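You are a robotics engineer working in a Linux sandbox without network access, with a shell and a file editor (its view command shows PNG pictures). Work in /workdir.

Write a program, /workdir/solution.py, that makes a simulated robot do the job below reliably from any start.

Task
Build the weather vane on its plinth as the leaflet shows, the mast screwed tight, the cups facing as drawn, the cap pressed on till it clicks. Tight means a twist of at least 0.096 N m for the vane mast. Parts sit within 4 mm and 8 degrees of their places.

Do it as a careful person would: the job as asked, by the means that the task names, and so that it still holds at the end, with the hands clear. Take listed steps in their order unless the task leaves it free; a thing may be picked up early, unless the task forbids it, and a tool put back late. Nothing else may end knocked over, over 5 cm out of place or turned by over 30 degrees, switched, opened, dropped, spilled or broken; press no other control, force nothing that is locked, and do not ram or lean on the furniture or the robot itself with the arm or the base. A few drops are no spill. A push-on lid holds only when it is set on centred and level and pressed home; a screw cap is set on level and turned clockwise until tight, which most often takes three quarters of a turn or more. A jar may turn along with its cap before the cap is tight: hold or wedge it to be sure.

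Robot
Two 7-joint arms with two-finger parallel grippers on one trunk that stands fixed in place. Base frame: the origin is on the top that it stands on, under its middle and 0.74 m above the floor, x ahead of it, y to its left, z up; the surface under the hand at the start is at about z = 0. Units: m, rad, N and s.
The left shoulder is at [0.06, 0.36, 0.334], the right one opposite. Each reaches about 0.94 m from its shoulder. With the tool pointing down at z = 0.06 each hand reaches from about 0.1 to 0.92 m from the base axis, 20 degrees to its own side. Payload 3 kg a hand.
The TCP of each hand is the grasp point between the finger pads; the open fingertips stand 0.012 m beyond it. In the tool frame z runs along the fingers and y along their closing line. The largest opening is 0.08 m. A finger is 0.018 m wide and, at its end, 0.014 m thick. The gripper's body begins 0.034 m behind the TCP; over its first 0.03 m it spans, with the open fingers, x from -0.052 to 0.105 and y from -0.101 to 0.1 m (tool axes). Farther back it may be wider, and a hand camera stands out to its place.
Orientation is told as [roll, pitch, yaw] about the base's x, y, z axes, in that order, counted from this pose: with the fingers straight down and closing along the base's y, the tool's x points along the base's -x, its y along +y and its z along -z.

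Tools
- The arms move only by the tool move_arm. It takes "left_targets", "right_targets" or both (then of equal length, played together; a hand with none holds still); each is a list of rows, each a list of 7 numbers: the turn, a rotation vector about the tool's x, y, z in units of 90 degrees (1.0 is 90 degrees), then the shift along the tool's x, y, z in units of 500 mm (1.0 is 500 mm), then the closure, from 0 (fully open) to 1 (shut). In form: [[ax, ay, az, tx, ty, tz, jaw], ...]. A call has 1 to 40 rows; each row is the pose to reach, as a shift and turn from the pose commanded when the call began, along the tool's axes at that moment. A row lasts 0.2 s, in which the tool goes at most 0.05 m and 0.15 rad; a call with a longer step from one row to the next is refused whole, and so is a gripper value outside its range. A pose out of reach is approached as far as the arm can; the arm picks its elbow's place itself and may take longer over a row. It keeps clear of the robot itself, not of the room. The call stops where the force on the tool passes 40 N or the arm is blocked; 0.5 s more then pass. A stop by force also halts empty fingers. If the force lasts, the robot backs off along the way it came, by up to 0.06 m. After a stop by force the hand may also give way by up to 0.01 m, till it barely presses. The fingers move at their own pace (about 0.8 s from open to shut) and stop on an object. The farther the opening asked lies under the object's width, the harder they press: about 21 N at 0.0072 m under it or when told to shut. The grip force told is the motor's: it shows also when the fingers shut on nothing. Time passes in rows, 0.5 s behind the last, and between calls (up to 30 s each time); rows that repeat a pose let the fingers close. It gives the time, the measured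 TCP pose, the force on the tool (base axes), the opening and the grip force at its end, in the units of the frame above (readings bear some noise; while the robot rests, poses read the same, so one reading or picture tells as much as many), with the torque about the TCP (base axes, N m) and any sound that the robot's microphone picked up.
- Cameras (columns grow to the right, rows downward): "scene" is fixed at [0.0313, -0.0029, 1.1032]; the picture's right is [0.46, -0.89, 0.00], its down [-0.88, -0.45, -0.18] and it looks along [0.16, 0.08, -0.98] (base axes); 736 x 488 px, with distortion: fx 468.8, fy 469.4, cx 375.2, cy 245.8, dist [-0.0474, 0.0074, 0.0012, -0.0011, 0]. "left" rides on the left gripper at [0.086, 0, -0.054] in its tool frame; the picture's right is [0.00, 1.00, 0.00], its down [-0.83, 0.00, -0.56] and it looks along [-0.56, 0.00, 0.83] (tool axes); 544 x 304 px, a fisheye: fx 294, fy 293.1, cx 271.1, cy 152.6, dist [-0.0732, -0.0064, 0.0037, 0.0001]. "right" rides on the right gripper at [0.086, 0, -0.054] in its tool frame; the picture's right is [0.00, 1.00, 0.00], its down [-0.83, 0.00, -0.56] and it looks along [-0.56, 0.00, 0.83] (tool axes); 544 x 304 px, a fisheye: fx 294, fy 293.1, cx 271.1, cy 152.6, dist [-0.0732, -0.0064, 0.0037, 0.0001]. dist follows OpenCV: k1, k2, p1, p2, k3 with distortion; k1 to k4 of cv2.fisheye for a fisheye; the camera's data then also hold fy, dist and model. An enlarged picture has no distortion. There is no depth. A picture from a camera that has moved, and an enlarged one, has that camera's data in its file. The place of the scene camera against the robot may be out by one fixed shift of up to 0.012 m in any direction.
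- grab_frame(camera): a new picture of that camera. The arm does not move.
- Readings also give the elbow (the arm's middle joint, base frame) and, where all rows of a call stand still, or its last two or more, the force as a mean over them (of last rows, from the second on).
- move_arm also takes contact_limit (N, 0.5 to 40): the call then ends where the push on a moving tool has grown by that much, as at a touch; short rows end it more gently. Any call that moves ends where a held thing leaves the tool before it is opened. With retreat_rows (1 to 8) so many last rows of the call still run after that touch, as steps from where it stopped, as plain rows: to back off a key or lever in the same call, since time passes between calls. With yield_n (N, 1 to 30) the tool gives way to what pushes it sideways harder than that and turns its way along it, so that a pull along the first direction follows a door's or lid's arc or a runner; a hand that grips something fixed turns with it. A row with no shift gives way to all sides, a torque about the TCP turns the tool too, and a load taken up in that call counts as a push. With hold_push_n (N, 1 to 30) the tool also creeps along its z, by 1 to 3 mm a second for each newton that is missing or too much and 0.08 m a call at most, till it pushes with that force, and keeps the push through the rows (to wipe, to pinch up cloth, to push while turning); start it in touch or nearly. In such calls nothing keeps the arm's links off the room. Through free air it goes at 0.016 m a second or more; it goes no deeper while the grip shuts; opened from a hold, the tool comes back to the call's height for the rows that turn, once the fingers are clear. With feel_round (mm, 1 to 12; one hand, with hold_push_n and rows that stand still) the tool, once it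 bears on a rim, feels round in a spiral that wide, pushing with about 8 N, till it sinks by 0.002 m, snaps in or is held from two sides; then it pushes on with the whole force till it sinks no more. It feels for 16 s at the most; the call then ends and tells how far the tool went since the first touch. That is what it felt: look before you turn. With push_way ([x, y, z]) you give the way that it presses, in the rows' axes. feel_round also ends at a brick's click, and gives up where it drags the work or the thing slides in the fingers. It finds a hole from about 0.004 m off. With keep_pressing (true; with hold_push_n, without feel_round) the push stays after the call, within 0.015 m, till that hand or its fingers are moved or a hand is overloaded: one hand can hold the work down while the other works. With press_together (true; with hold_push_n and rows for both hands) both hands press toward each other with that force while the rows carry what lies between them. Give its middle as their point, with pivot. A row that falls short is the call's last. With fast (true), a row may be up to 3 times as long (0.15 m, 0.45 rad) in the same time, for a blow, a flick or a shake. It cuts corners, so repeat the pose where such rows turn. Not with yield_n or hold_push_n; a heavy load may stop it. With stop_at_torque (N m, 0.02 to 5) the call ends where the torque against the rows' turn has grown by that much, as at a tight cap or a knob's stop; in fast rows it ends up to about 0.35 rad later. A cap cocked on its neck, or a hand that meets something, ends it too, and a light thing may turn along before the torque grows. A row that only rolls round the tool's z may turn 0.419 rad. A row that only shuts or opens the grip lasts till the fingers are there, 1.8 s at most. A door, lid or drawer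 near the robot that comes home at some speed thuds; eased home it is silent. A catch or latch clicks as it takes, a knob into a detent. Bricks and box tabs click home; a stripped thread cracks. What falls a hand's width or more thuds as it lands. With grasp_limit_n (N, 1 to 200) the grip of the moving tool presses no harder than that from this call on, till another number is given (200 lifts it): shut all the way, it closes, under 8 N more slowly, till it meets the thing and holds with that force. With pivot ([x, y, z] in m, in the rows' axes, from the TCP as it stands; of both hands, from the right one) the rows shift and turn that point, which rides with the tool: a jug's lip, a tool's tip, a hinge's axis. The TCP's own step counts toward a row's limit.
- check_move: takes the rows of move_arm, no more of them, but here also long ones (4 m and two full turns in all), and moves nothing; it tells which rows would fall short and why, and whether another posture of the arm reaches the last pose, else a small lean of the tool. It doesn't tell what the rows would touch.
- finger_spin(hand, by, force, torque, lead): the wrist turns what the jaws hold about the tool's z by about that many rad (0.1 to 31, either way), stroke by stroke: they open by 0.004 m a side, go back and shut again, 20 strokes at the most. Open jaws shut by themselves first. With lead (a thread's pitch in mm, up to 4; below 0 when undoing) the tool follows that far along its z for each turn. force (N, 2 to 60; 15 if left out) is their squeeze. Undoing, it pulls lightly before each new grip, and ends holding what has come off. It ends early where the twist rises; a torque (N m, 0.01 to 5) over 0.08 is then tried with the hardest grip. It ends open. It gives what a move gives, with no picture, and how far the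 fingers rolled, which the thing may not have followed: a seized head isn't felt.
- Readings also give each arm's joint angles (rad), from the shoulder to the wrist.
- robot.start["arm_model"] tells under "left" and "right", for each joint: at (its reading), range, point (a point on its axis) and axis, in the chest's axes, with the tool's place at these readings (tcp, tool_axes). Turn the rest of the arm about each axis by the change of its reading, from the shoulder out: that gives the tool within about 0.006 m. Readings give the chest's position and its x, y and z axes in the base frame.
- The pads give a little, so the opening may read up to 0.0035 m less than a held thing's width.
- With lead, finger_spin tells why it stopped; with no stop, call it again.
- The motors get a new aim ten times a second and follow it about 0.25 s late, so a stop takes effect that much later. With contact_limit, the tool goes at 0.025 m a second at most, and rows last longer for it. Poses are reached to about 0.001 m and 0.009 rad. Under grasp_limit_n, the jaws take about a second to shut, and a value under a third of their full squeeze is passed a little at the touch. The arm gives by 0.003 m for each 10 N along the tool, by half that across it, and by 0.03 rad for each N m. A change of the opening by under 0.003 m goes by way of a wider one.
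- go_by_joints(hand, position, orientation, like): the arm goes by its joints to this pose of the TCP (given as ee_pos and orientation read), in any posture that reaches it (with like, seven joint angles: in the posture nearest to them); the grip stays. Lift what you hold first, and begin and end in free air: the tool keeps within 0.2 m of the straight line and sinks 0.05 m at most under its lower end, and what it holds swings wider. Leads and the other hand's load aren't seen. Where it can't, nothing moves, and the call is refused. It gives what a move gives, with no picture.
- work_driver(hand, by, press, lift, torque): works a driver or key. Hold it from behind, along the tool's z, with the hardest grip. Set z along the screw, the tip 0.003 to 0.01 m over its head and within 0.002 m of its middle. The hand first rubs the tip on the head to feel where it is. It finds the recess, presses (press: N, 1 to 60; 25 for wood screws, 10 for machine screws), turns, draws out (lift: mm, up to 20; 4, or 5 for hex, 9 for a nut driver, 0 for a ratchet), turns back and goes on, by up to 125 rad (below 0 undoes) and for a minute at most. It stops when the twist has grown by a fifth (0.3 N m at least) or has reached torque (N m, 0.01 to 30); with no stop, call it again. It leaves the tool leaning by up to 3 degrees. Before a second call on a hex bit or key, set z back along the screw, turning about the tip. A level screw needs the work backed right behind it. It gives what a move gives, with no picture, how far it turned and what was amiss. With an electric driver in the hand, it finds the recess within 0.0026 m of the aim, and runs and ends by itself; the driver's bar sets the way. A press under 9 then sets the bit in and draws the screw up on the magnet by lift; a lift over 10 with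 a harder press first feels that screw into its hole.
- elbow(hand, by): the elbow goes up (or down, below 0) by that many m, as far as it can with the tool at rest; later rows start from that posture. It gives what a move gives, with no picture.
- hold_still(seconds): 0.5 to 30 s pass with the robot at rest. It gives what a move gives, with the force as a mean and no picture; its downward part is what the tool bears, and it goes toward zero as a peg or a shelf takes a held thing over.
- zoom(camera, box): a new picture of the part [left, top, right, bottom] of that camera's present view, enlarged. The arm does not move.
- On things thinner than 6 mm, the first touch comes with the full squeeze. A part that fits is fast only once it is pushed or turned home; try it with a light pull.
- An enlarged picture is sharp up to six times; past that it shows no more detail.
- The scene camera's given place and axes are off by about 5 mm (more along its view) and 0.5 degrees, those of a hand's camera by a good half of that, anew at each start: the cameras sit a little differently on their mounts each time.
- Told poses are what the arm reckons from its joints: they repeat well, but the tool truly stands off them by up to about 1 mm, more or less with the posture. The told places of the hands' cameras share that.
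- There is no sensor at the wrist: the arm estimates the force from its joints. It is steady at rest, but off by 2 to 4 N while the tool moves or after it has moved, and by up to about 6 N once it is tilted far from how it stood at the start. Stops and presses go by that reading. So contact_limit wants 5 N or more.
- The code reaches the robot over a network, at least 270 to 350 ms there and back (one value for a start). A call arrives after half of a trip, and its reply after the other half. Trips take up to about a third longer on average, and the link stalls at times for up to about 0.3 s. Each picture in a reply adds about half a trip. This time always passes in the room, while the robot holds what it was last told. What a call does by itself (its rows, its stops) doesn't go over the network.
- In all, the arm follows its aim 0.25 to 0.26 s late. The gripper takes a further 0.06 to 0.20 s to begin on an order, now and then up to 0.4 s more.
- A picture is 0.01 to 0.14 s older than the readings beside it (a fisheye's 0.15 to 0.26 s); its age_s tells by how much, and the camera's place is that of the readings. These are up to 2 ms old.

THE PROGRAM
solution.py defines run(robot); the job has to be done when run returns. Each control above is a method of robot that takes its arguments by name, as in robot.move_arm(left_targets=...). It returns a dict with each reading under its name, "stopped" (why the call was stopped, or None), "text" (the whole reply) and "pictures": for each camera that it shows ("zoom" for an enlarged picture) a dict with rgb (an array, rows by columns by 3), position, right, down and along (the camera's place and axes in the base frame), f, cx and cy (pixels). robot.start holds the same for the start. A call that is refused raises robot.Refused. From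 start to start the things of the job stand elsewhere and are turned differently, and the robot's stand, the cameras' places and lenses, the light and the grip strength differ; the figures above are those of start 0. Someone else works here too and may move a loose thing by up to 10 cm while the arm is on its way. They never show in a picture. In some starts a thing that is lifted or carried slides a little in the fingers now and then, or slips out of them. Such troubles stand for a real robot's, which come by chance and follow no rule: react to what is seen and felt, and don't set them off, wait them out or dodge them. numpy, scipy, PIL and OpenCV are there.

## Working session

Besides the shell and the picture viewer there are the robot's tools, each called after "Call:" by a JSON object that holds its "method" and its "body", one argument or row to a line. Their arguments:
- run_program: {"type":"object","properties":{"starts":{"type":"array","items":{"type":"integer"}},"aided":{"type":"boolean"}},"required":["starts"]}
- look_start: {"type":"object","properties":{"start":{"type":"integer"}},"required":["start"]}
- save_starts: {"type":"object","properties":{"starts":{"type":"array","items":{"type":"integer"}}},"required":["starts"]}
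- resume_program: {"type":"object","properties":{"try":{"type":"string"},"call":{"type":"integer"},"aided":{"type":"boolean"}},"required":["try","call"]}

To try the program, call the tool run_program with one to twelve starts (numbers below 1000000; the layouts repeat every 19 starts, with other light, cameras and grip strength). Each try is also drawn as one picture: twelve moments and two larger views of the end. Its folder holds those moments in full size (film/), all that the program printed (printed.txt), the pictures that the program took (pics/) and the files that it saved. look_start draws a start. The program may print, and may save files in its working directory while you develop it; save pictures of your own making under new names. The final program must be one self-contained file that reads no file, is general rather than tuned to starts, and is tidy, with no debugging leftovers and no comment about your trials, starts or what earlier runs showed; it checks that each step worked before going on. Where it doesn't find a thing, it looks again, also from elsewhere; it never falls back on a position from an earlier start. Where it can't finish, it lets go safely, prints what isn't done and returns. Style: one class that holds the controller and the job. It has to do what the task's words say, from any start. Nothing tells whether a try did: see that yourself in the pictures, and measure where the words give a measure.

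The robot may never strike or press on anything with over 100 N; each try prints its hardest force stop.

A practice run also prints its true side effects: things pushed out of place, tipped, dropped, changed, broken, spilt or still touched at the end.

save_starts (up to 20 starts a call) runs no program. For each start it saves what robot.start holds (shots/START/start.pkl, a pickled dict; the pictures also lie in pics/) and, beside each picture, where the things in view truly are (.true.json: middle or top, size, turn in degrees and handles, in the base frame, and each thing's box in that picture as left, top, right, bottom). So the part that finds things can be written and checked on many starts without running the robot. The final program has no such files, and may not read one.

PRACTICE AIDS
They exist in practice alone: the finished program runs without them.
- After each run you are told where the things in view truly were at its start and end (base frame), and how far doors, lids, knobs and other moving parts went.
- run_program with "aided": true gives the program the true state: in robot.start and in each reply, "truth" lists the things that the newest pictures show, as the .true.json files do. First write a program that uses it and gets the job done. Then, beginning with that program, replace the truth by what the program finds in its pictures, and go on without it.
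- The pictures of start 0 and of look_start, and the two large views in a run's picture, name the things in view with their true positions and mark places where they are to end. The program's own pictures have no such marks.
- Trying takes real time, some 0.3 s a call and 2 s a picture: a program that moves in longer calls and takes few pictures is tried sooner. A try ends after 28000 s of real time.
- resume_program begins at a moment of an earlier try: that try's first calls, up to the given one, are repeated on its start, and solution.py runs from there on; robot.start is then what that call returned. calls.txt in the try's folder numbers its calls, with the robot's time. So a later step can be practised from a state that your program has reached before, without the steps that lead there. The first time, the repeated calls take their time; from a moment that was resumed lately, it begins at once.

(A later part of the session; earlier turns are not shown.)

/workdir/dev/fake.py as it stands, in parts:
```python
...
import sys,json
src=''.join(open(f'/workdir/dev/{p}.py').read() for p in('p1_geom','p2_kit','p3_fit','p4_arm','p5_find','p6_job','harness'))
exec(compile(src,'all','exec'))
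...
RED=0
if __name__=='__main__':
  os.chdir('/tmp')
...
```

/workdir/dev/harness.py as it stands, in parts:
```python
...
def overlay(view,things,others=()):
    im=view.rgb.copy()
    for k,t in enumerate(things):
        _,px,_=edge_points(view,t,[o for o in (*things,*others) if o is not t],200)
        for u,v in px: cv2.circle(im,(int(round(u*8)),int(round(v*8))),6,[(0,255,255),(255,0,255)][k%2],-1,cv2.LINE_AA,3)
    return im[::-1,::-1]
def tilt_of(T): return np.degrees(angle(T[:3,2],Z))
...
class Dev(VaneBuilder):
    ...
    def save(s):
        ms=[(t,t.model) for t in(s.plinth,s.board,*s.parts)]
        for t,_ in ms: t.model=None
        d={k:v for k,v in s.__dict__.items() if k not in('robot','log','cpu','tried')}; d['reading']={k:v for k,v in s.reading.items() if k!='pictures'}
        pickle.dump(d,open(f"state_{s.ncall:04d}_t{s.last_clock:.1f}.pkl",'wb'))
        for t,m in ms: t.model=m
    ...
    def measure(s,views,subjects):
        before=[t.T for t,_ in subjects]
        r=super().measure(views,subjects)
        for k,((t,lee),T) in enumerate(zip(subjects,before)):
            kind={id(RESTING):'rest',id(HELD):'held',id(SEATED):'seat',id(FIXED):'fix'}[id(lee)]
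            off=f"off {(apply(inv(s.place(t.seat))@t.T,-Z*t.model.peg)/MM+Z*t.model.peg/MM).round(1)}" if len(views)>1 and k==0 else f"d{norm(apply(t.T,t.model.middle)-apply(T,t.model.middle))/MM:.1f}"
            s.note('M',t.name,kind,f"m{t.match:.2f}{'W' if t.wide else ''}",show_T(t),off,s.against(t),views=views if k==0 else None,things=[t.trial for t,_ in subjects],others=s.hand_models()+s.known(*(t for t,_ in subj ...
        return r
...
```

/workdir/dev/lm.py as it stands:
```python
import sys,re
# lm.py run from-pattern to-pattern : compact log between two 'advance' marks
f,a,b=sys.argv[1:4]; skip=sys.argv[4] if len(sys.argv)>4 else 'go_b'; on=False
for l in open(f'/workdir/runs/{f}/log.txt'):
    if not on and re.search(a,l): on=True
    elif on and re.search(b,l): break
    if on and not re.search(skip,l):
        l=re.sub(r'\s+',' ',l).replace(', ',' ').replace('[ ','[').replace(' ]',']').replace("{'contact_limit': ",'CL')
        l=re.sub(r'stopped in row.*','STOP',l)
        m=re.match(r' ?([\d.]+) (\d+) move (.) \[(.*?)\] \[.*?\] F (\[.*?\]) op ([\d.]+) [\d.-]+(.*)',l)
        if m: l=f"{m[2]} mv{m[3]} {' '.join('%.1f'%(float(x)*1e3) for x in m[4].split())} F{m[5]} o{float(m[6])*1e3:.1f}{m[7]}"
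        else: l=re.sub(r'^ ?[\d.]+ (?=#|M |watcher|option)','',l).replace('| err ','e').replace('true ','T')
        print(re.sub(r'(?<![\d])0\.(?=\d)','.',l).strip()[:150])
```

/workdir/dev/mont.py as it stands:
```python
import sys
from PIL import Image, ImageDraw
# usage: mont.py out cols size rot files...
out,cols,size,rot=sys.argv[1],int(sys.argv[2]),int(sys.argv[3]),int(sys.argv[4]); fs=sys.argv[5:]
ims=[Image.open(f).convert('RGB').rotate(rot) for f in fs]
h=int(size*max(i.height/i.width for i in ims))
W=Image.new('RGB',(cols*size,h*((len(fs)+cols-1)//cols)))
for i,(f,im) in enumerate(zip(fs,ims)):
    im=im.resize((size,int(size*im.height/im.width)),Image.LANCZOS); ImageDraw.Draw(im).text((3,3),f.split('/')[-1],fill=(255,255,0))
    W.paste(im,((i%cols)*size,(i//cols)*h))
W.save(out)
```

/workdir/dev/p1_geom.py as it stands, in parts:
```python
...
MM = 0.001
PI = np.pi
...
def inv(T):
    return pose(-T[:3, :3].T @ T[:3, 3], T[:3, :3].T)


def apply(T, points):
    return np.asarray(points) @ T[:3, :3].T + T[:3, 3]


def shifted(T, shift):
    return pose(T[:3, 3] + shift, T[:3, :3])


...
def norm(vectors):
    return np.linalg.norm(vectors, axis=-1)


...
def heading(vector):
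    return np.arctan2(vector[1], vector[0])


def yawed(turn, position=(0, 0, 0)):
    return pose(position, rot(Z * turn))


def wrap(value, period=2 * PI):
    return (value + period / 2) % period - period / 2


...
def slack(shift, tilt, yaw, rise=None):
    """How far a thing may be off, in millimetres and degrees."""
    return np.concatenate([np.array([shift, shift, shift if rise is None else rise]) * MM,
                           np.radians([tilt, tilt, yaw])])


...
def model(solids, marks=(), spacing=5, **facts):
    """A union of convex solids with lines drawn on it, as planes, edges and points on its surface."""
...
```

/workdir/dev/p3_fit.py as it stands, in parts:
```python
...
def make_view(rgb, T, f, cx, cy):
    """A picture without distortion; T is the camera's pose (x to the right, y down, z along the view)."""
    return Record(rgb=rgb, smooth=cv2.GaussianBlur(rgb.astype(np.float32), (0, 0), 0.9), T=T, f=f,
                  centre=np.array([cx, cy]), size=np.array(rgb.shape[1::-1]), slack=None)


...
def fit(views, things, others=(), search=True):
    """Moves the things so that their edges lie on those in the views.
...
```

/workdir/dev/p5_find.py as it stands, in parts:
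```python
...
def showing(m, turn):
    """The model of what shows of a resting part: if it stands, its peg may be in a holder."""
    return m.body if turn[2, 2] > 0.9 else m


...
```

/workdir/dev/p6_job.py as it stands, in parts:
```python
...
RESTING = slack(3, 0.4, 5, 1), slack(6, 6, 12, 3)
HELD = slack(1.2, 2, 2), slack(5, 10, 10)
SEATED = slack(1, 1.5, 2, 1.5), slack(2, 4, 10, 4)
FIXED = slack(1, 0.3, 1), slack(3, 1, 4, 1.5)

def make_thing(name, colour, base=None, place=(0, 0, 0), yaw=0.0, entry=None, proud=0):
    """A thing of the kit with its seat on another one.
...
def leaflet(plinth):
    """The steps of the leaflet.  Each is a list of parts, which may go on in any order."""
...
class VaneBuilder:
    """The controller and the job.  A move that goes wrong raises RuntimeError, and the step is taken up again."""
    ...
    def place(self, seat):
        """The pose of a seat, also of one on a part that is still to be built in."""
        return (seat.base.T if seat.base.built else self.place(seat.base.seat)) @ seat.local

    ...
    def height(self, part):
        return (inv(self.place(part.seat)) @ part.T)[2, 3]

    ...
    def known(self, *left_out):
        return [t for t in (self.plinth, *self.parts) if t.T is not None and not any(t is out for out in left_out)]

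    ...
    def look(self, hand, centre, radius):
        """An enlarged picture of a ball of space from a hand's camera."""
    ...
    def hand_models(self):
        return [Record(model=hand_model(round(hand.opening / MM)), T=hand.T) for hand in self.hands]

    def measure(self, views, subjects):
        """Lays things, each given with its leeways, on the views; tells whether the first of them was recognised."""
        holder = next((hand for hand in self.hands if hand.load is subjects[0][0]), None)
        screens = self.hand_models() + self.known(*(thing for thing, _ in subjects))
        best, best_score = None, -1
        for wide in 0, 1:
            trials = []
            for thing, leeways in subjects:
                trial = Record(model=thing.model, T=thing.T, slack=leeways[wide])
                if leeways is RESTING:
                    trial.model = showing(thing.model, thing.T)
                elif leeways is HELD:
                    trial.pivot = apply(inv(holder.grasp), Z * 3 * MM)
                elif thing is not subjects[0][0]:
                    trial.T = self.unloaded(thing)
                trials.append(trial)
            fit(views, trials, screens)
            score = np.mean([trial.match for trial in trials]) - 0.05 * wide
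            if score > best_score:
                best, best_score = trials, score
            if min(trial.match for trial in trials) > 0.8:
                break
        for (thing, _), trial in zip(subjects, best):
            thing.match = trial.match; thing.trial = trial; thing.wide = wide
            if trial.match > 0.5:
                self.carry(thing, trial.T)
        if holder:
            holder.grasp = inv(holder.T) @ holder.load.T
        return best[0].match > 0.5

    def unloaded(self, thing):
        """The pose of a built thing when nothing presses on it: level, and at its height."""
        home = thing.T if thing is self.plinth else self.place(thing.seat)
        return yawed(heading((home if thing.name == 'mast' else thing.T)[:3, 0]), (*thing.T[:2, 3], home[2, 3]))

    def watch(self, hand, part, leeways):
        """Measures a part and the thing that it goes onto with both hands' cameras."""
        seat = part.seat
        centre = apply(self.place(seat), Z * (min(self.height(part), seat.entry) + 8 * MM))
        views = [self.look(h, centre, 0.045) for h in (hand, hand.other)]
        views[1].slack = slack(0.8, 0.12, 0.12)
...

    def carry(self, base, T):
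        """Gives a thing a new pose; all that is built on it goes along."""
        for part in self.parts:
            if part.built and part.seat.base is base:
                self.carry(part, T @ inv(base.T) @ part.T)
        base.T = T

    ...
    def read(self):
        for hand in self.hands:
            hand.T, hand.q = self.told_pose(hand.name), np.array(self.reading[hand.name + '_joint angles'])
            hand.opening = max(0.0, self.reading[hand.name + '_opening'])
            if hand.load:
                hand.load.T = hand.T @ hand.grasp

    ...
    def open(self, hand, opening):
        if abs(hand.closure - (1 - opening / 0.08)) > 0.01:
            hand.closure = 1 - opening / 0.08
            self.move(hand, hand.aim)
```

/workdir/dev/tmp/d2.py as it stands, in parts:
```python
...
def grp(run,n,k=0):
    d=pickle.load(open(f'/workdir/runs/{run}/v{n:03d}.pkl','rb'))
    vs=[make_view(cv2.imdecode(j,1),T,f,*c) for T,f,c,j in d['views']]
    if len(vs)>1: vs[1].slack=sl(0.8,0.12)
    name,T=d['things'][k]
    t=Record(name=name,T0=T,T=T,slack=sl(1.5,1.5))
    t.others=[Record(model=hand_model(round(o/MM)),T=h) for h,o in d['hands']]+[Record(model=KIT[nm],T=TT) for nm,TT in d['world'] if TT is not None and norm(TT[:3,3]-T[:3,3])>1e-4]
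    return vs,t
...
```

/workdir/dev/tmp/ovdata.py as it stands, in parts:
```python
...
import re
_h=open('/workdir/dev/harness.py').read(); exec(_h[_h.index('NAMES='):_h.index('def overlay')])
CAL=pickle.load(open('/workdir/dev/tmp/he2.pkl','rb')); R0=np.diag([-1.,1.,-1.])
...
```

```bash
cd /workdir; python3 dev/lm.py 012_start10 'advance fin' 'not to be seen at' 'go_b|   S |o(22|79|80)' | cut -c1-125 | sed -n '4,200p' | grep -v -E "^(option|[0-9.]+ == adv)" | head -90
```

```text
#072 M fin rest m1.00 [360.4 314.3 44.9] y-89.9 t.1 d1.6 e[.4 .3 .9] Ty-90 t0
335 mvl 360.7 306.9 56.6 F[-1.2 -.6 -.7] o22.3 head pan tilt: [-.11 1.056]
336 mvl 360.7 306.8 56.7 F[-2.2 -.4 1.7] o3.5 head pan tilt: [-.11 1.056]
337 mvl 359.9 307.1 106.2 F[-.3 -1.0 .7] o3.5 head pan tilt: [-.11 1.056]
#073 M fin held m1.00 [359.7 314. 94.8] y-89.5 t1.6 d.8 e[-.3 -0. .8] Ty-90 t0
watcher right dist .41 way 171 down 25
#074 M fin held m.91 [306.5 85.2 208.3] y-90.2 t2.2 off [-1.6 1.1 34.8] e[.5 -.8 1.3] Ty-90 t2
M shaft seat m.98 [305.6 -5.3 153.4] y-90.2 t.4 d.6 e[.6 -.3 .4] Ty90 t0
344 mvl 305.8 77.2 201.3 F[-2.3 -.2 -1.1] o3.5 head pan tilt: [-.11 1.056]
#075 M fin held m.95 [306.1 84.7 189.5] y-90.0 t.1 off [-.5 .2 16.8] e[1.1 -.3 .5] Ty-90 t1
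M shaft seat m.97 [305.7 -5.3 152.9] y-90.1 t.3 d.5 e[.7 -.3 -.1] Ty90 t0
347 mvl 305.6 76.2 190.8 F[.3 .0 .8] o3.5 head pan tilt: [-.11 1.056]
#076 M fin held m.97 [305.9 84.2 179.4] y-90.1 t.1 off [.6 .4 10.4] e[.9 .2 1.4] Ty-90 t1
M shaft seat m.97 [305.5 -4.9 153.4] y-90.0 t3.2 d.7 e[.5 .1 .4] Ty90 t3
350 mvl 305.2 76.4 187.0 F[.8 -1.6 1.8] o3.5 head pan tilt: [-.11 1.056]
#077 M fin held m.99 [305.5 84. 175.3] y-90.1 t.3 off [-0. .9 2.6] e[.5 0. .3] Ty-90 t1
M shaft seat m.94 [305.3 -5.4 152.5] y-89.4 t.6 d1.1 e[.3 -.4 .5] Ty90 t0
353 mvl 305.7 76.5 183.4 F[-.8 -1.2 .7] o3.5 CL10} head pan tilt: [-.11 1.056]
#078 M fin held m.88 [305.3 84.4 171.9] y-90.2 t1.8 off [-.3 -.3 .9] e[.3 -.6 .9] Ty-90 t1
M shaft seat m.96 [305.5 -5. 153.7] y-89.6 t2.1 d1.3 e[.5 0. .7] Ty91 t2
356 mvl 305.3 76.7 181.8 F[-.6 .3 3.9] o3.5 CL10} head pan tilt: [-.11 1.056]
#079 M fin held m.94W [305.6 84.3 170.] y-90.1 t.3 off [.1 -3.3 -.1] e[.6 -.7 1.] Ty-90 t1
M shaft seat m.80W [305.4 -4.8 153.] y-92.6 t2.2 d.7 e[.4 .2 -0.] Ty91 t4
359 mvl 300.8 76.9 181.7 F[-.7 -.4 4.2] o3.5 head pan tilt: [-.11 1.056]
360 mvl 301.2 76.8 180.6 F[.0 -1.0 1.9] o15.5 head pan tilt: [-.11 1.056]
361 mvl 303.1 55.7 237.1 F[-.1 .4 1.2] o15.5 head pan tilt: [-.11 1.056]
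#080 M fin seat m.67W [304.8 85.3 169.5] y-87.0 t3.2 off [-.5 4.3 1.5] e[3.8 -.7 1.5] Ty-88 t3
M shaft seat m.80W [305.6 -5.8 152.6] y-87.1 t3.0 d1.1 e[.6 -.8 -.4] Ty93 t3
710.2 !! TROUBLE the fin does not sit right
364 mvl 303.3 55.7 236.9 F[-.3 .3 .9] o79.9 head pan tilt: [-.11 1.056]
#081 survey 6 free 1422
374 mvr 309.8 -244.1 364.9 F[.4 1.4 1.6] o22.4 head pan tilt: [-.11 1.056]
#082 M head rest m1.00 [359.6 173.1 41.8] y-89.8 t.1 d1.4 e[-.4 .1 .8] Ty-90 t0
377 mvr 359.5 187.9 48.3 F[.1 1.6 .4] o22.4 head pan tilt: [-.11 1.056]
378 mvr 359.5 187.9 48.3 F[.0 1.5 .8] o3.4 head pan tilt: [-.11 1.056]
379 mvr 359.2 188.1 98.6 F[-1.3 .9 -1.0] o3.4 head pan tilt: [-.11 1.056]
#083 M head held m1.00 [359.3 173.2 92.8] y-90.0 t.9 d.7 e[-.7 .2 1.8] Ty-90 t0
watcher left dist .22 way -111 down 12
#084 M head held m.94 [310.6 -96.9 207.9] y-87.0 t.9 off [-1.5 1.2 34.5] e[.6 -.9 .9] Ty-87 t1
M shaft seat m.84 [305. -7.7 152.9] y-87.3 t2.7 d2.0 e[0. -2.7 -.1] Ty93 t3
386 mvr 308.7 -83.8 196.6 F[-1.6 .4 1.5] o3.4 head pan tilt: [-.11 1.056]
#085 M head held m.91W [309.6 -99.7 190.1] y-87.4 t.2 off [-.6 -0. 16.] e[.6 -.7 1.1] Ty-87 t0
M shaft seat m.79W [305.3 -9. 153.4] y-87.2 t2.7 d1.3 e[.3 -4. .4] Ty93 t3
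389 mvr 308.8 -84.8 187.4 F[-.9 .8 1.8] o3.4 head pan tilt: [-.11 1.056]
#086 M head held m.90W [309.7 -101.3 180.5] y-87.5 t.5 off [-.1 .2 10.3] e[.7 -2.3 .5] Ty-87 t0
M shaft seat m.75W [305.3 -9.4 152.7] y-87.2 t.6 d.7 e[.3 -4.4 .7] Ty93 t0
392 mvr 308.7 -84.8 183.7 F[-.5 .2 1.3] o3.4 head pan tilt: [-.11 1.056]
#087 M head held m.90W [309.5 -99.7 177.6] y-87.5 t.3 off [-1.7 .2 9.9] e[.5 -.7 1.6] Ty-87 t1
M shaft seat m.63W [304.9 -9.4 153.4] y-87.1 t2.1 d.8 e[-.1 -4.4 .4] Ty93 t2
395 mvr 308.8 -86.6 180.7 F[-1.6 .5 3.4] o3.4 head pan tilt: [-.11 1.056]
#088 M head held m.92W [309.7 -101.1 174.2] y-86.9 t.1 off [-2. -.1 9.8] e[.7 -.1 1.2] Ty-87 t0
M shaft seat m.62W [304.9 -10.9 152.8] y-86.8 t4.0 d1.6 e[-.1 -5.9 -.2] Ty93 t4
398 mvr 309.3 -89.1 178.7 F[-.9 .0 5.7] o3.4 head pan tilt: [-.11 1.056]
#089 M head held m.96W [310.2 -103.4 172.] y-86.7 t.3 off [.7 .1 7.7] e[.2 .6 1.] Ty-87 t0
M shaft seat m.44W [304.9 -10.9 152.8] y-86.8 t4.0 d.0 e[-.1 -5.9 -.2] Ty92 t5
401 mvr 309.6 -88.7 178.8 F[-.5 .7 4.1] o3.4 CL10} head pan tilt: [-.11 1.056] STOP
#090 M head held m.95W [310.5 -103.3 172.5] y-86.8 t.3 off [.5 .4 8.2] e[.5 -.3 .5] Ty-87 t0
M shaft seat m.40W [304.9 -10.9 152.8] y-86.8 t4.0 d.0 e[-.1 -5.9 -.2] Ty93 t5
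404 mvr 309.5 -88.3 178.5 F[-.2 .8 3.9] o3.4 CL10} head pan tilt: [-.11 1.056] STOP
#091 M head held m.95W [310.4 -103.1 172.5] y-86.7 t.7 off [.5 .2 8.1] e[.4 -.1 1.5] Ty-87 t0
M shaft seat m.42W [304.9 -10.9 152.8] y-86.8 t4.0 d.0 e[-.1 -5.9 -.2] Ty93 t5
407 mvr 309.3 -88.2 178.5 F[.3 1.0 3.1] o3.4 CL10} head pan tilt: [-.11 1.056] STOP
#092 M head held m.94W [310.2 -103. 172.7] y-86.8 t.5 off [.3 .1 8.4] e[.2 -0. 1.7] Ty-87 t0
M shaft seat m.38W [304.9 -10.9 152.8] y-86.8 t4.0 d.0 e[-.1 -5.9 -.2] Ty93 t5
800.4 !! TROUBLE the head sticks on its way in
410 mvr 308.0 -89.3 218.7 F[.2 .7 .5] o3.4 head pan tilt: [-.11 1.056]
#093 M head held m1.00 [308.9 -104.6 212.2] y-86.7 t.3 d.9 e[-.1 -.6 .2] Ty-87 t0
watcher left dist .23 way -110 down 14
#094 M head held m.93W [310.2 -103.2 199.4] y-86.8 t.4 off [1.8 3.2 26.2] e[.2 -.2 .4] Ty-87 t0
M shaft seat m.71W [304.6 -10.6 152.9] y-88.7 t2.2 d.5 e[-.4 -5.6 -.1] Ty92 t3
415 mvr 306.3 -86.6 195.5 F[-.7 .2 1.2] o3.4 head pan tilt: [-.11 1.056]
#095 M head held m.91W [306.8 -102.8 188.6] y-88.8 t.4 off [-.2 -.4 15.5] e[-.2 -1.8 .6] Ty-89 t0
M shaft seat m.70W [304.7 -11.5 152.9] y-88.4 t2.4 d.9 e[-.3 -6.5 -.1] Ty92 t3
418 mvr 306.5 -86.2 186.5 F[-.7 -.3 1.3] o3.4 head pan tilt: [-.11 1.056]
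#096 M head held m.88W [307.1 -102.4 180.2] y-88.4 t.1 off [-1.2 .3 11.2] e[.1 -1.4 .2] Ty-88 t0
M shaft seat m.67W [304.8 -11.5 152.5] y-88.8 t.4 d.4 e[-.2 -6.5 .5] Ty92 t0
421 mvr 306.5 -87.5 182.3 F[-.1 .9 2.8] o3.4 head pan tilt: [-.11 1.056]
#097 M head held m.89W [307.1 -104.5 175.3] y-88.4 t.2 off [.1 -1.4 10.8] e[.1 -2.5 .3] Ty-88 t0
M shaft seat m.60W [304.7 -12.1 152.1] y-87.5 t3.3 d.7 e[-.3 -7.1 -.9] Ty92 t3
424 mvr 307.7 -87.2 179.1 F[-.2 1.5 5.1] o3.4 head pan tilt: [-.11 1.056]
#098 M head held m.88W [308.7 -105.3 172.1] y-87.4 t.3 off [2.2 -3.5 8.3] e[-.3 -3.3 .1] Ty-87 t0
M shaft seat m.58W [304.6 -10.9 152.] y-85.0 t3.7 d1.1 e[-.4 -5.9 -1.] Ty92 t5
427 mvr 311.3 -84.8 179.4 F[-1.2 -1.3 5.5] o3.4 head pan tilt: [-.11 1.056]
#099 M head held m.85W [313. -103.9 171.7] y-85.2 t.3 off [1.2 .5 7.8] e[0. -4.9 -.3] Ty-85 t1
M shaft seat m.47W [304.6 -10.9 152.] y-85.0 t3.7 d.0 e[-.4 -5.9 -1.] Ty92 t6
430 mvr 312.1 -83.9 179.4 F[.1 .1 4.3] o3.4 CL10} head pan tilt: [-.11 1.056] STOP
#100 M head held m.89W [313.8 -102. 172.1] y-85.1 t.2 off [-.6 1.4 8.1] e[.8 -3. .1] Ty-85 t0
M shaft seat m.34W [304.6 -10.9 152.] y-85.0 t3.7 d.0 e[-.4 -5.9 -1.] Ty93 t6
433 mvr 311.6 -83.9 179.5 F[.4 2.5 3.6] o3.4 CL10} head pan tilt: [-.11 1.056] STOP
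#101 M head held m.92W [313.3 -101.8 172.3] y-85.0 t.6 off [-1. 1. 8.4] e[.3 -2.8 .3] Ty-85 t0
```

```bash
cd /workdir; python3 dev/mont.py /tmp/m.png 1 1088 0 runs/012_start10/v085.jpg runs/012_start10/v079.jpg
```

```text
(no output)
```

View /tmp/m.png

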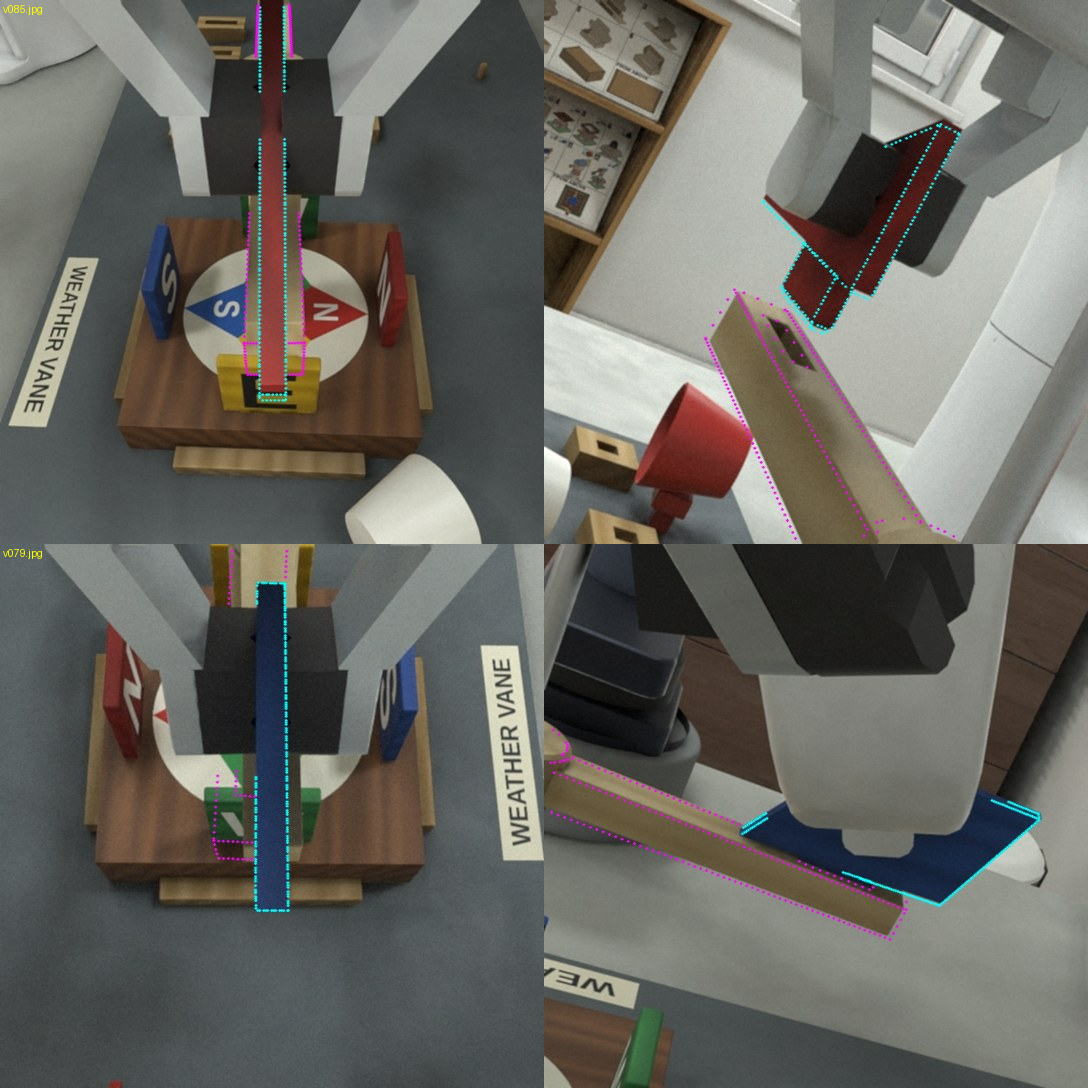

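```bash
cd /workdir; python3 dev/lm.py 012_start7 'advance fin' 'not to be seen at' 'go_b|   S |o(22|79|80)' | cut -c1-125 | tail -12; echo; python3 dev/lm.py 012_start3 'advance cross' 'advance cup' 'go_b|   S |M mast' | cut -c1-125; echo;  python3 dev/lm.py 012_start7 'advance cup' 'does not sit' 'go_b|   S |adv' | cut -c1-125 | tail -22
```

```text
M shaft seat m.99 [304.8 -5.1 152.5] y-90.5 t1.7 d.6 e[-.2 -.1 -.5] Ty90 t2
292 mvl 306.0 76.7 180.8 F[-.9 -.1 3.7] o3.6 CL10}
#063 M fin held m.78W [305.7 85.5 169.9] y-90.6 t1.1 off [-1.8 -.6 3.6] e[-.3 .5 1.9] Ty-91 t0
M shaft seat m.98W [304.9 -5.3 152.7] y-90.6 t4.5 d.4 e[-.1 -.3 -.3] Ty89 t5
295 mvl 306.0 76.7 178.6 F[-.8 2.3 9.1] o3.6 CL10}
#064 M fin held m.83W [303.9 87. 168.9] y-90.6 t5.9 off [-2.8 -17.4 -4.1] e[-2.1 2. 2.9] Ty-91 t1
M shaft seat m.50W [304.7 -5.9 152.3] y-100.0 t3.0 d.8 e[-.3 -.9 -.7] Ty89 t6
298 mvl 292.2 76.2 177.6 F[.0 2.6 7.3] o3.6
299 mvl 291.9 76.4 179.8 F[-.9 -1.0 .4] o15.6
300 mvl 295.4 55.1 232.2 F[-3.2 .3 -1.3] o15.6
#065 M fin seat m.20W [306.6 83.8 171.7] y-90.6 t3.0 off [.3 12.9 4.6] e[15.6 -.2 3.7] Ty-81 t3
M shaft seat m.70W [305. -6.5 152.3] y-81.0 t4.4 d.7 e[-0. -1.5 -.7] Ty99 t3

812.7 == advance cross call 409 load [None None]
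option wood cross right to None w24 tilt20 cost.2 drop0 at [407. -295. 42.]
410 mvr 304.8 6.0 263.9 F[-.1 .5 -.8] o42.2
#089 M cross rest m.71W [405.4 -294.7 31.2] y44.9 t.2 d1.8 e[.4 .3 1.2] Ty-45 t0
414 mvr 406.3 -294.3 43.9 F[-.2 -.2 1.1] o42.2
415 mvr 406.4 -294.4 44.0 F[-.1 .1 1.2] o22.7
416 mvr 406.2 -295.3 94.6 F[.4 -.7 -.5] o.0
826.1 !! TROUBLE the cross slipped out of the fingers
826.1 == advance cross call 416 load [None None] unsure
417 mvr 406.4 -294.8 94.0 F[1.1 .4 -.8] o41.8
418 mvr 406.2 -294.5 98.6 F[-.8 -.3 .1] o41.8
420 mvr 406.4 -294.6 98.6 F[.4 -1.5 -.7] o79.9
#090 survey 18 free 1501
874.5 == advance cross call 443 load [None None]
option wood cross left to None w24 tilt0 cost1.0 drop0 at [407. -295. 43.]
445 mvl 349.8 298.1 364.9 F[.0 1.6 2.3] o41.8
#091 M cross rest m.95 [406.9 -295.4 31.1] y44.6 t.1 d1.0 e[.9 .6 1.1] Ty-46 t0
449 mvl 407.1 -295.3 44.0 F[.2 -1.4 3.7] o41.8
450 mvl 407.1 -295.2 43.9 F[1.8 -2.2 3.0] o22.7
451 mvl 406.8 -295.2 94.1 F[.3 -1.8 -.5] o22.7
904.3 == advance cross call 451 load ['cross' None]
#092 M cross held m.95 [406.8 -295.5 81.4] y44.6 t.4 d.3 e[.8 .5 1.4] Ty-46 t0
option wood cross left to mast w23 tilt0 cost.1 drop0 at [305. -4. 229.]
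watcher right dist .28 way 154 down 41
#093 M cross held m.87W [304.6 -4.7 272.3] y-.5 t.2 off [-.8 .4 56.4] e[.6 .3 .3] Ty-1 t0
457 mvl 305.2 -4.3 266.8 F[.8 -2.0 2.3] o22.7
#094 M cross held m.88 [305.7 -4.8 253.8] y-1.1 t.3 off [.1 .4 38.4] e[.7 .2 .8] Ty-1 t0
460 mvl 305.5 -5.2 256.1 F[.5 -.9 .6] o22.7
#095 M cross held m.84 [306. -5.8 243.1] y-.7 t.3 off [-.1 -.2 27.5] e[1. -.8 .1] Ty-1 t0
463 mvl 305.6 -5.4 229.2 F[-.8 .4 6.3] o22.7 CL10}
#096 M cross held m.86W [306.1 -6. 216.2] y-.5 t.3 off [.7 -.8 .9] e[1.1 0. 1.2] Ty-1 t0
466 mvl 305.6 -5.4 229.1 F[-.8 1.0 8.0] o22.7 CL10}
#097 M cross held m.86W [306.1 -6. 216.1] y-.6 t.3 off [.7 -.8 .9] e[1.1 0. 1.1] Ty-1 t0
469 mvl 305.6 -5.4 229.1 F[-.6 .5 7.7] o22.7 CL10}
#098 M cross held m.86W [306.1 -6. 216.1] y-.6 t.4 off [.7 -.8 .9] e[1.1 -0. 1.1] Ty-1 t0
472 mvl 305.6 -5.4 229.2 F[-.2 -1.9 3.4] o34.8
473 mvl 305.3 -5.2 287.2 F[-.7 -2.4 1.8] o34.8
#099 M cross seat m.95W [305.8 -5.3 216.2] y-.6 t.7 off [.2 -.5 -.1] e[.8 -.3 1.2] Ty-1 t1

#119 M cup held m.91 [239.1 -4.9 251.7] y90.2 t.2 off [.1 -.3 15.2] e[.1 .1 1.7] Ty-270 t0
M cross seat m.88 [304.5 -4.8 216.7] y.5 t2.1 d.9 e[-.5 .2 1.7] Ty0 t3
512 mvl 238.0 -12.3 251.5 F[-1.4 -.2 -.4] o35.3
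#120 M cup held m.91 [238. -5.4 241.9] y90.7 t1.0 off [.4 -.5 8.6] e[0. -.4 1.9] Ty-269 t0
M cross seat m.86 [304. -4.7 216.4] y1.3 t.8 d.6 e[0. .3 1.4] Ty1 t1
515 mvl 238.8 -12.4 249.0 F[-.2 -.8 1.5] o35.3
#121 M cup held m.93 [238.8 -5.5 239.4] y91.2 t1.5 off [-.2 -.7 8.3] e[.8 -.5 2.4] Ty-269 t1
M cross seat m.81 [304.6 -5.1 216.6] y.4 t2.8 d.8 e[-.4 -.1 .6] Ty0 t3
518 mvl 238.5 -13.0 248.3 F[-2.1 -.3 3.9] o35.3
#122 M cup held m.94W [238.4 -6.1 238.7] y90.4 t.5 off [-1.5 -0. 5.] e[.4 -.1 1.7] Ty-270 t2
M cross seat m.60W [304.6 -5. 216.7] y.0 t.6 d.2 e[-.4 0. .7] Ty1 t4
521 mvl 239.3 -12.9 246.7 F[-2.4 -.1 11.2] o35.3 CL10}
#123 M cup held m.94W [239.2 -6. 237.1] y90.3 t.6 off [-1.7 -1.2 4.6] e[.2 -0. 2.1] Ty-270 t2
M cross seat m.54W [304.2 -4.5 216.4] y.2 t1.2 d.7 e[-.8 .5 .4] Ty2 t5
524 mvl 239.2 -12.3 241.4 F[-.1 -.2 2.8] o35.3 CL10}
#124 M cup held m.91W [239.2 -5.4 231.9] y90.3 t1.1 off [-0. -1.5 .6] e[.2 -.4 1.9] Ty-270 t2
M cross seat m.79W [303.7 -5.4 217.] y.3 t2.9 d1.1 e[-.3 -.4 1.] Ty0 t4
527 mvl 239.0 -10.8 241.3 F[1.0 -1.0 1.9] o35.3
528 mvl 239.0 -10.9 240.1 F[-1.5 -.4 .5] o47.3
529 mvl 241.0 -26.4 298.5 F[-1.9 -.4 -1.4] o47.3
#125 M cup seat m.90W [239. -3.3 234.6] y89.8 t3.0 off [-0. -1.7 3.4] e[-0. -.3 1.6] Ty90 t3
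M cross seat m.30W [303.7 -5.4 217.] y-.6 t2.9 d.0 e[-1.3 -.4 2.] Ty0 t3
```

```bash
cd /workdir; cat > dev/bench.py <<'E'
"""replays saved watch pictures through the present measure()"""
import sys,re,glob
src=''.join(open(f'/workdir/dev/{p}.py').read() for p in('p1_geom','p2_kit','p3_fit','p4_arm','p5_find','p6_job','harness'))
exec(compile(src,'all','exec'))
def records(run):
    out=[]
    for l in open(f'/workdir/runs/{run}/log.txt'):
        m=re.match(r'\s*([\d.]+) (#\d+)? ?M (\w+) (\w+) m([\d.]+)W? \[(.*?)\] y([-\d.]+) t([\d.]+).*?(?:err \[(.*?)\] true y([-\d]+) t(\d+))?$',l.strip())
        if not m: continue
        e=Record(name=m[3],kind=m[4],match=float(m[5]),est=np.array(m[6].split(),float),yaw=float(m[7]),tilt=float(m[8]),true=None)
        if m[9]: e.true=e.est-np.array(m[9].split(),float); e.tyaw=float(m[10]); e.ttilt=float(m[11])
        if m[2]: out.append(Record(n=int(m[2][1:]),subs=[e]))
        else: out[-1].subs.append(e)
    return out
def load(run,n):
    d=pickle.load(open(f'/workdir/runs/{run}/v{n:03d}.pkl','rb'))
    d['views']=[make_view(cv2.imdecode(j,1),T,f,*c) for T,f,c,j in d['views']]; return d
def builder(run):
    b=VaneBuilder.__new__(VaneBuilder); d=load(run,1)
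    b.hands=[Record(T=T,opening=o,mount=inv(T)@d['views'][3*k].T,load=None,name='lr'[k]) for k,(T,o) in enumerate(d['hands'])]
    b.hands[0].other,b.hands[1].other=b.hands[::-1]
    b.plinth=make_thing('plinth','brown'); b.steps=leaflet(b.plinth); b.parts=[p for s in b.steps for p in s]; return b
def replay(run,want,show=()):
    b=builder(run); rs=records(run); rnd=np.random.default_rng(0); res=[]; last=None; pl=None
    for r in rs:
        d=load(run,r.n) if r.subs[-1].name in want or r.subs[0].kind=='held' else None
        if d is None: continue
        for h,(T,o) in zip(b.hands,d['hands']): h.T,h.opening,h.load=T,o,None
        hand=min(b.hands,key=lambda h:norm((h.T@h.mount-d['views'][0].T)[:3,3]))
        grasp=inv(hand.T)@d['things'][0][1]
        if len(r.subs)==2 and r.subs[1].name in want and r.subs[1].true is not None and r.subs[0].true is not None:
            w=list(d['world'])
            for t in(b.plinth,*b.parts):
                t.T=w.pop(0)[1] if w and w[0][0]==t.name else None
            for t in b.parts: t.built=t.T is not None and t.seat.base.built and norm((t.T-b.place(t.seat))[:3,3])<0.012; t.fast=True
            part=min((t for t in b.parts if t.name==r.subs[0].name and t.T is not None),key=lambda t:norm(apply(t.T,t.model.middle)/MM-r.subs[0].est)); part.built=False
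            base=part.seat.base; base.built=True; e=r.subs[1]
            if base.name in('shaft','cross'):
                per=PI if base.name=='shaft' else PI/2; ty=last.tyaw if last and last.name==e.name and abs(wrap(np.radians(last.tyaw-e.tyaw),per))<0.035 else e.tyaw
                y0=heading(b.place(base.seat)[:3,0]); b.carry(base,yawed(y0+wrap(np.radians(ty+rnd.normal(0,.5))-y0,per),b.place(base.seat)[:3,3]))
            if r.subs[0].kind=='held': hand.load=part; hand.grasp=prev; part.T=hand.T@prev; lee=HELD
            else: part.T=shifted(b.place(part.seat),Z*part.seat.proud*(part.name=='mast')); lee=SEATED
            views=d['views']; views[1].T=hand.other.T@hand.other.mount
            it=iter(views); b.look=lambda *a:next(it); c=time.process_time()
            try: b.watch(hand,part,lee); ok=''
            except RuntimeError: ok='UNSEEN'
            c=time.process_time()-c
            ep=apply(part.T,part.model.middle)/MM-r.subs[0].true; eb=apply(base.T,base.model.middle)/MM-e.true
            ey=np.degrees(wrap(heading(base.T[:3,0])-np.radians(e.tyaw),PI/2)) if base.name!='mast' else 0; et=tilt_of(base.T)-e.ttilt
            bad=norm(ep-eb)>2.3 or abs(ey)>1.3 or abs(et)>1.4 or ok or norm(eb)>2.6
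            old=r.subs[0].est-r.subs[0].true-(e.est-e.true); oldbad=norm(old)>2.3 or abs(e.tilt-e.ttilt)>1.4 or (base.name!='mast' and abs(np.degrees(wrap(np.radians(e.yaw-e.tyaw),PI/2)))>1.3)
            res.append((bool(bad),bool(oldbad),norm(ep-eb),abs(et),abs(ey),c))
            if bad or r.n in show: print(run,r.n,part.name,r.subs[0].kind,f'm {part.match:.2f} {base.match:.2f} part',ep.round(1),'base',eb.round(1),f'yaw {ey:.1f} tilt {et:.1f} ({e.ttilt:.0f})',ok)
            if r.n in show:
                Image.fromarray(np.hstack([overlay(v,[part,base],b.hand_models()+b.known(part,base)) for v in views])).save(f'/tmp/b{r.n}.jpg')
            if hand.load: grasp=hand.grasp
            last=e
        prev=grasp
    return res
if __name__=='__main__':
    res=np.array([x for run in sys.argv[2].split(',') for x in replay(run,sys.argv[1].split(','),list(map(int,sys.argv[3:])))])
    print(len(res),'bad, old bad',res[:,:2].sum(0),'mean rel/tilt/yaw/cpu',res[:,2:].mean(0).round(2))
E
python3 - <<'E'
s=open('/workdir/dev/p6_job.py').read()
a=s.index("    def measure(self"); b=s.index("    def carry(self")
s=s[:a]+'''    def measure(self, views, subjects):
        """Lays things, each given with its leeways, on the views; tells whether the first of them was recognised."""
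        screens = self.hand_models() + self.known(*(thing for thing, _ in subjects))
        trials = []
        for thing, leeways in subjects:
            trials.append(self.locate(views, thing, leeways, screens + trials))
        if len(trials) > 1:
            fit(views, trials, screens, search=False)
        for (thing, _), trial in zip(subjects, trials):
            thing.match = trial.match; thing.trial = trial; thing.wide = trial.wide
            if trial.match > 0.5:
                self.carry(thing, trial.T)
        for hand in self.hands:
            hand.grasp = inv(hand.T) @ hand.load.T if hand.load else None
        return trials[0].match > 0.5

    def locate(self, views, thing, leeways, screens):
        """The best fit of a thing's model near its expected pose; the leeway is widened while the fit is poor."""
        holder = next((hand for hand in self.hands if hand.load is thing), None)
        m = showing(thing.model, thing.T) if leeways is RESTING else thing.model
        pivot = apply(inv(holder.grasp), Z * 3 * MM) if holder else m.middle
        expected = self.unloaded(thing) if leeways is FIXED or leeways is SWAYING else thing.T
        trials = []
        for wide, leeway in enumerate(leeways):
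            trials.append(Record(model=m, T=expected, slack=leeway, pivot=pivot, wide=wide))
            fit([Record(**vars(view)) for view in views], trials[-1:], screens)
            if trials[-1].match - 0.03 * wide > 0.82:
                break
        best = max(trials, key=lambda trial: trial.match - 0.05 * trial.wide)
        best.slack = leeways[0]
        return best

    def unloaded(self, thing):
        """The pose of a built thing when nothing presses on it: level on its seat."""
        home = thing.T if thing is self.plinth else self.place(thing.seat)
        return yawed(heading((home if thing.name == 'mast' else thing.T)[:3, 0]), home[:3, 3])

    def watch(self, hand, part, leeways):
        """Measures a part and the thing that it goes onto with both hands' cameras."""
        seat = part.seat
        centre = apply(self.place(seat), Z * (min(self.height(part), seat.entry) + 8 * MM))
        views = [self.look(h, centre, 0.045) for h in (hand, hand.other)]
        views[1].slack = slack(0.8, 0.12, 0.12)
        spins = seat.base.name in ('shaft', 'cross')
        if not self.measure(views, [(part, leeways), (seat.base, SWAYING if spins else FIXED)]):
            raise RuntimeError(f'the {part.name} is not to be seen at its seat')

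'''+s[b:]
s=s.replace("HELD = slack(1.2, 2, 2), slack(5, 10, 10)","HELD = slack(1.2, 2, 2), slack(4, 8, 8), slack(4, 8, 8, 14)")
s=s.replace("FIXED = slack(1, 0.3, 1), slack(3, 1, 4, 1.5)","SWAYING = slack(0.8, 2.5, 1.2), slack(1, 4, 2), slack(1, 4, 7)\nFIXED = slack(1, 0.3, 1), slack(2, 0.8, 2, 1.5)")
open('/workdir/dev/p6_job.py','w').write(s)
h=open('/workdir/dev/harness.py').read().replace("id(FIXED):'fix'","id(FIXED):'fix',id(SWAYING):'sway'"); open('/workdir/dev/harness.py','w').write(h)
E
(OMP_NUM_THREADS=1 python3 dev/bench.py shaft,cross 012_start7 > /tmp/f1.txt 2>&1 &); OMP_NUM_THREADS=1 python3 dev/bench.py shaft,cross 012_start10,012_start3 2>&1 | tail -40; cat /tmp/f1.txt | tail -30
```

```text
012_start10 85 head held m 0.89 0.46 part [ 0.6 -1.2  0.7] base [ 0.5  0.2 -0.3] yaw -0.4 tilt -3.0 (3) 
012_start10 86 head held m 0.89 0.52 part [ 0.7 -2.3  0.5] base [-0.   0.   1.5] yaw -0.2 tilt 0.6 (0) 
012_start10 105 head held m 0.91 0.90 part [ 0.1 -1.9  0.8] base [0.2 1.1 0.1] yaw 0.4 tilt -0.1 (3) 
012_start10 112 head seat m 0.53 0.84 part [  0.5  -5.7 -14.8] base [-0.3 -0.5 -0.3] yaw -0.2 tilt -0.1 (3) 
012_start3 78 head held m 0.90 0.84 part [ 0.  -2.2  3.8] base [-0.3 -1.9 -0.4] yaw 0.6 tilt 0.4 (4) 
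012_start3 79 head held m 0.92 0.73 part [ 0.2 -1.9  3.6] base [-0.3 -0.7  0.7] yaw -0.3 tilt -0.3 (5) 
012_start3 105 cup held m 0.68 0.92 part [-0.2  0.4  2.6] base [ 0.1 -0.8  0.1] yaw 0.6 tilt -0.2 (2) 
012_start3 119 cup held m 0.69 0.92 part [ 0.7 -0.1  2.5] base [ 1.  -0.4  0.2] yaw 0.0 tilt 0.3 (3) 
012_start3 128 cup held m 0.56 0.46 part [-0.3  0.4  2.3] base [0.6 0.  0.2] yaw 0.2 tilt -2.0 (2) 
72 bad, old bad [ 9. 33.] mean rel/tilt/yaw/cpu [1.57 0.36 0.29 0.45]
012_start7 65 fin seat m 0.81 0.95 part [-0.2  0.5  2.5] base [-0.1 -0.3  0.3] yaw -0.0 tilt 0.1 (3) 
012_start7 75 head held m 0.91 0.93 part [ 0.7 -2.   0.4] base [0.4 0.4 0.3] yaw -0.4 tilt 0.1 (5) 
012_start7 76 head held m 0.90 0.91 part [ 0.1 -2.4  0.3] base [0.1 0.1 0.5] yaw -0.6 tilt 0.4 (5) 
012_start7 77 head held m 0.94 0.92 part [ 0.2 -2.3 -0. ] base [-0.   0.9  0.2] yaw -0.3 tilt -0.3 (6) 
012_start7 110 cup held m 0.65 0.68 part [ 0.5 -0.6  2.3] base [ 0.  -0.3  0.6] yaw -0.1 tilt -1.6 (3) 
012_start7 113 cup held m 0.68 0.92 part [ 0.1 -0.5  2.2] base [ 0.3  0.1 -0.4] yaw 0.4 tilt 0.8 (3) 
47 bad, old bad [ 6. 21.] mean rel/tilt/yaw/cpu [1.41 0.34 0.29 0.44]
```

```bash
cd /workdir; (OMP_NUM_THREADS=1 python3 dev/bench.py shaft,cross 012_start7 76 110 119 > /tmp/f1.txt 2>&1 &); OMP_NUM_THREADS=1 python3 dev/bench.py shaft 012_start10 85 >/dev/null 2>&1; sleep 12; python3 dev/mont.py /tmp/m.png 2 900 0 /tmp/b76.jpg /tmp/b85.jpg /tmp/b110.jpg /tmp/b119.jpg
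```

```text
(no output)
```

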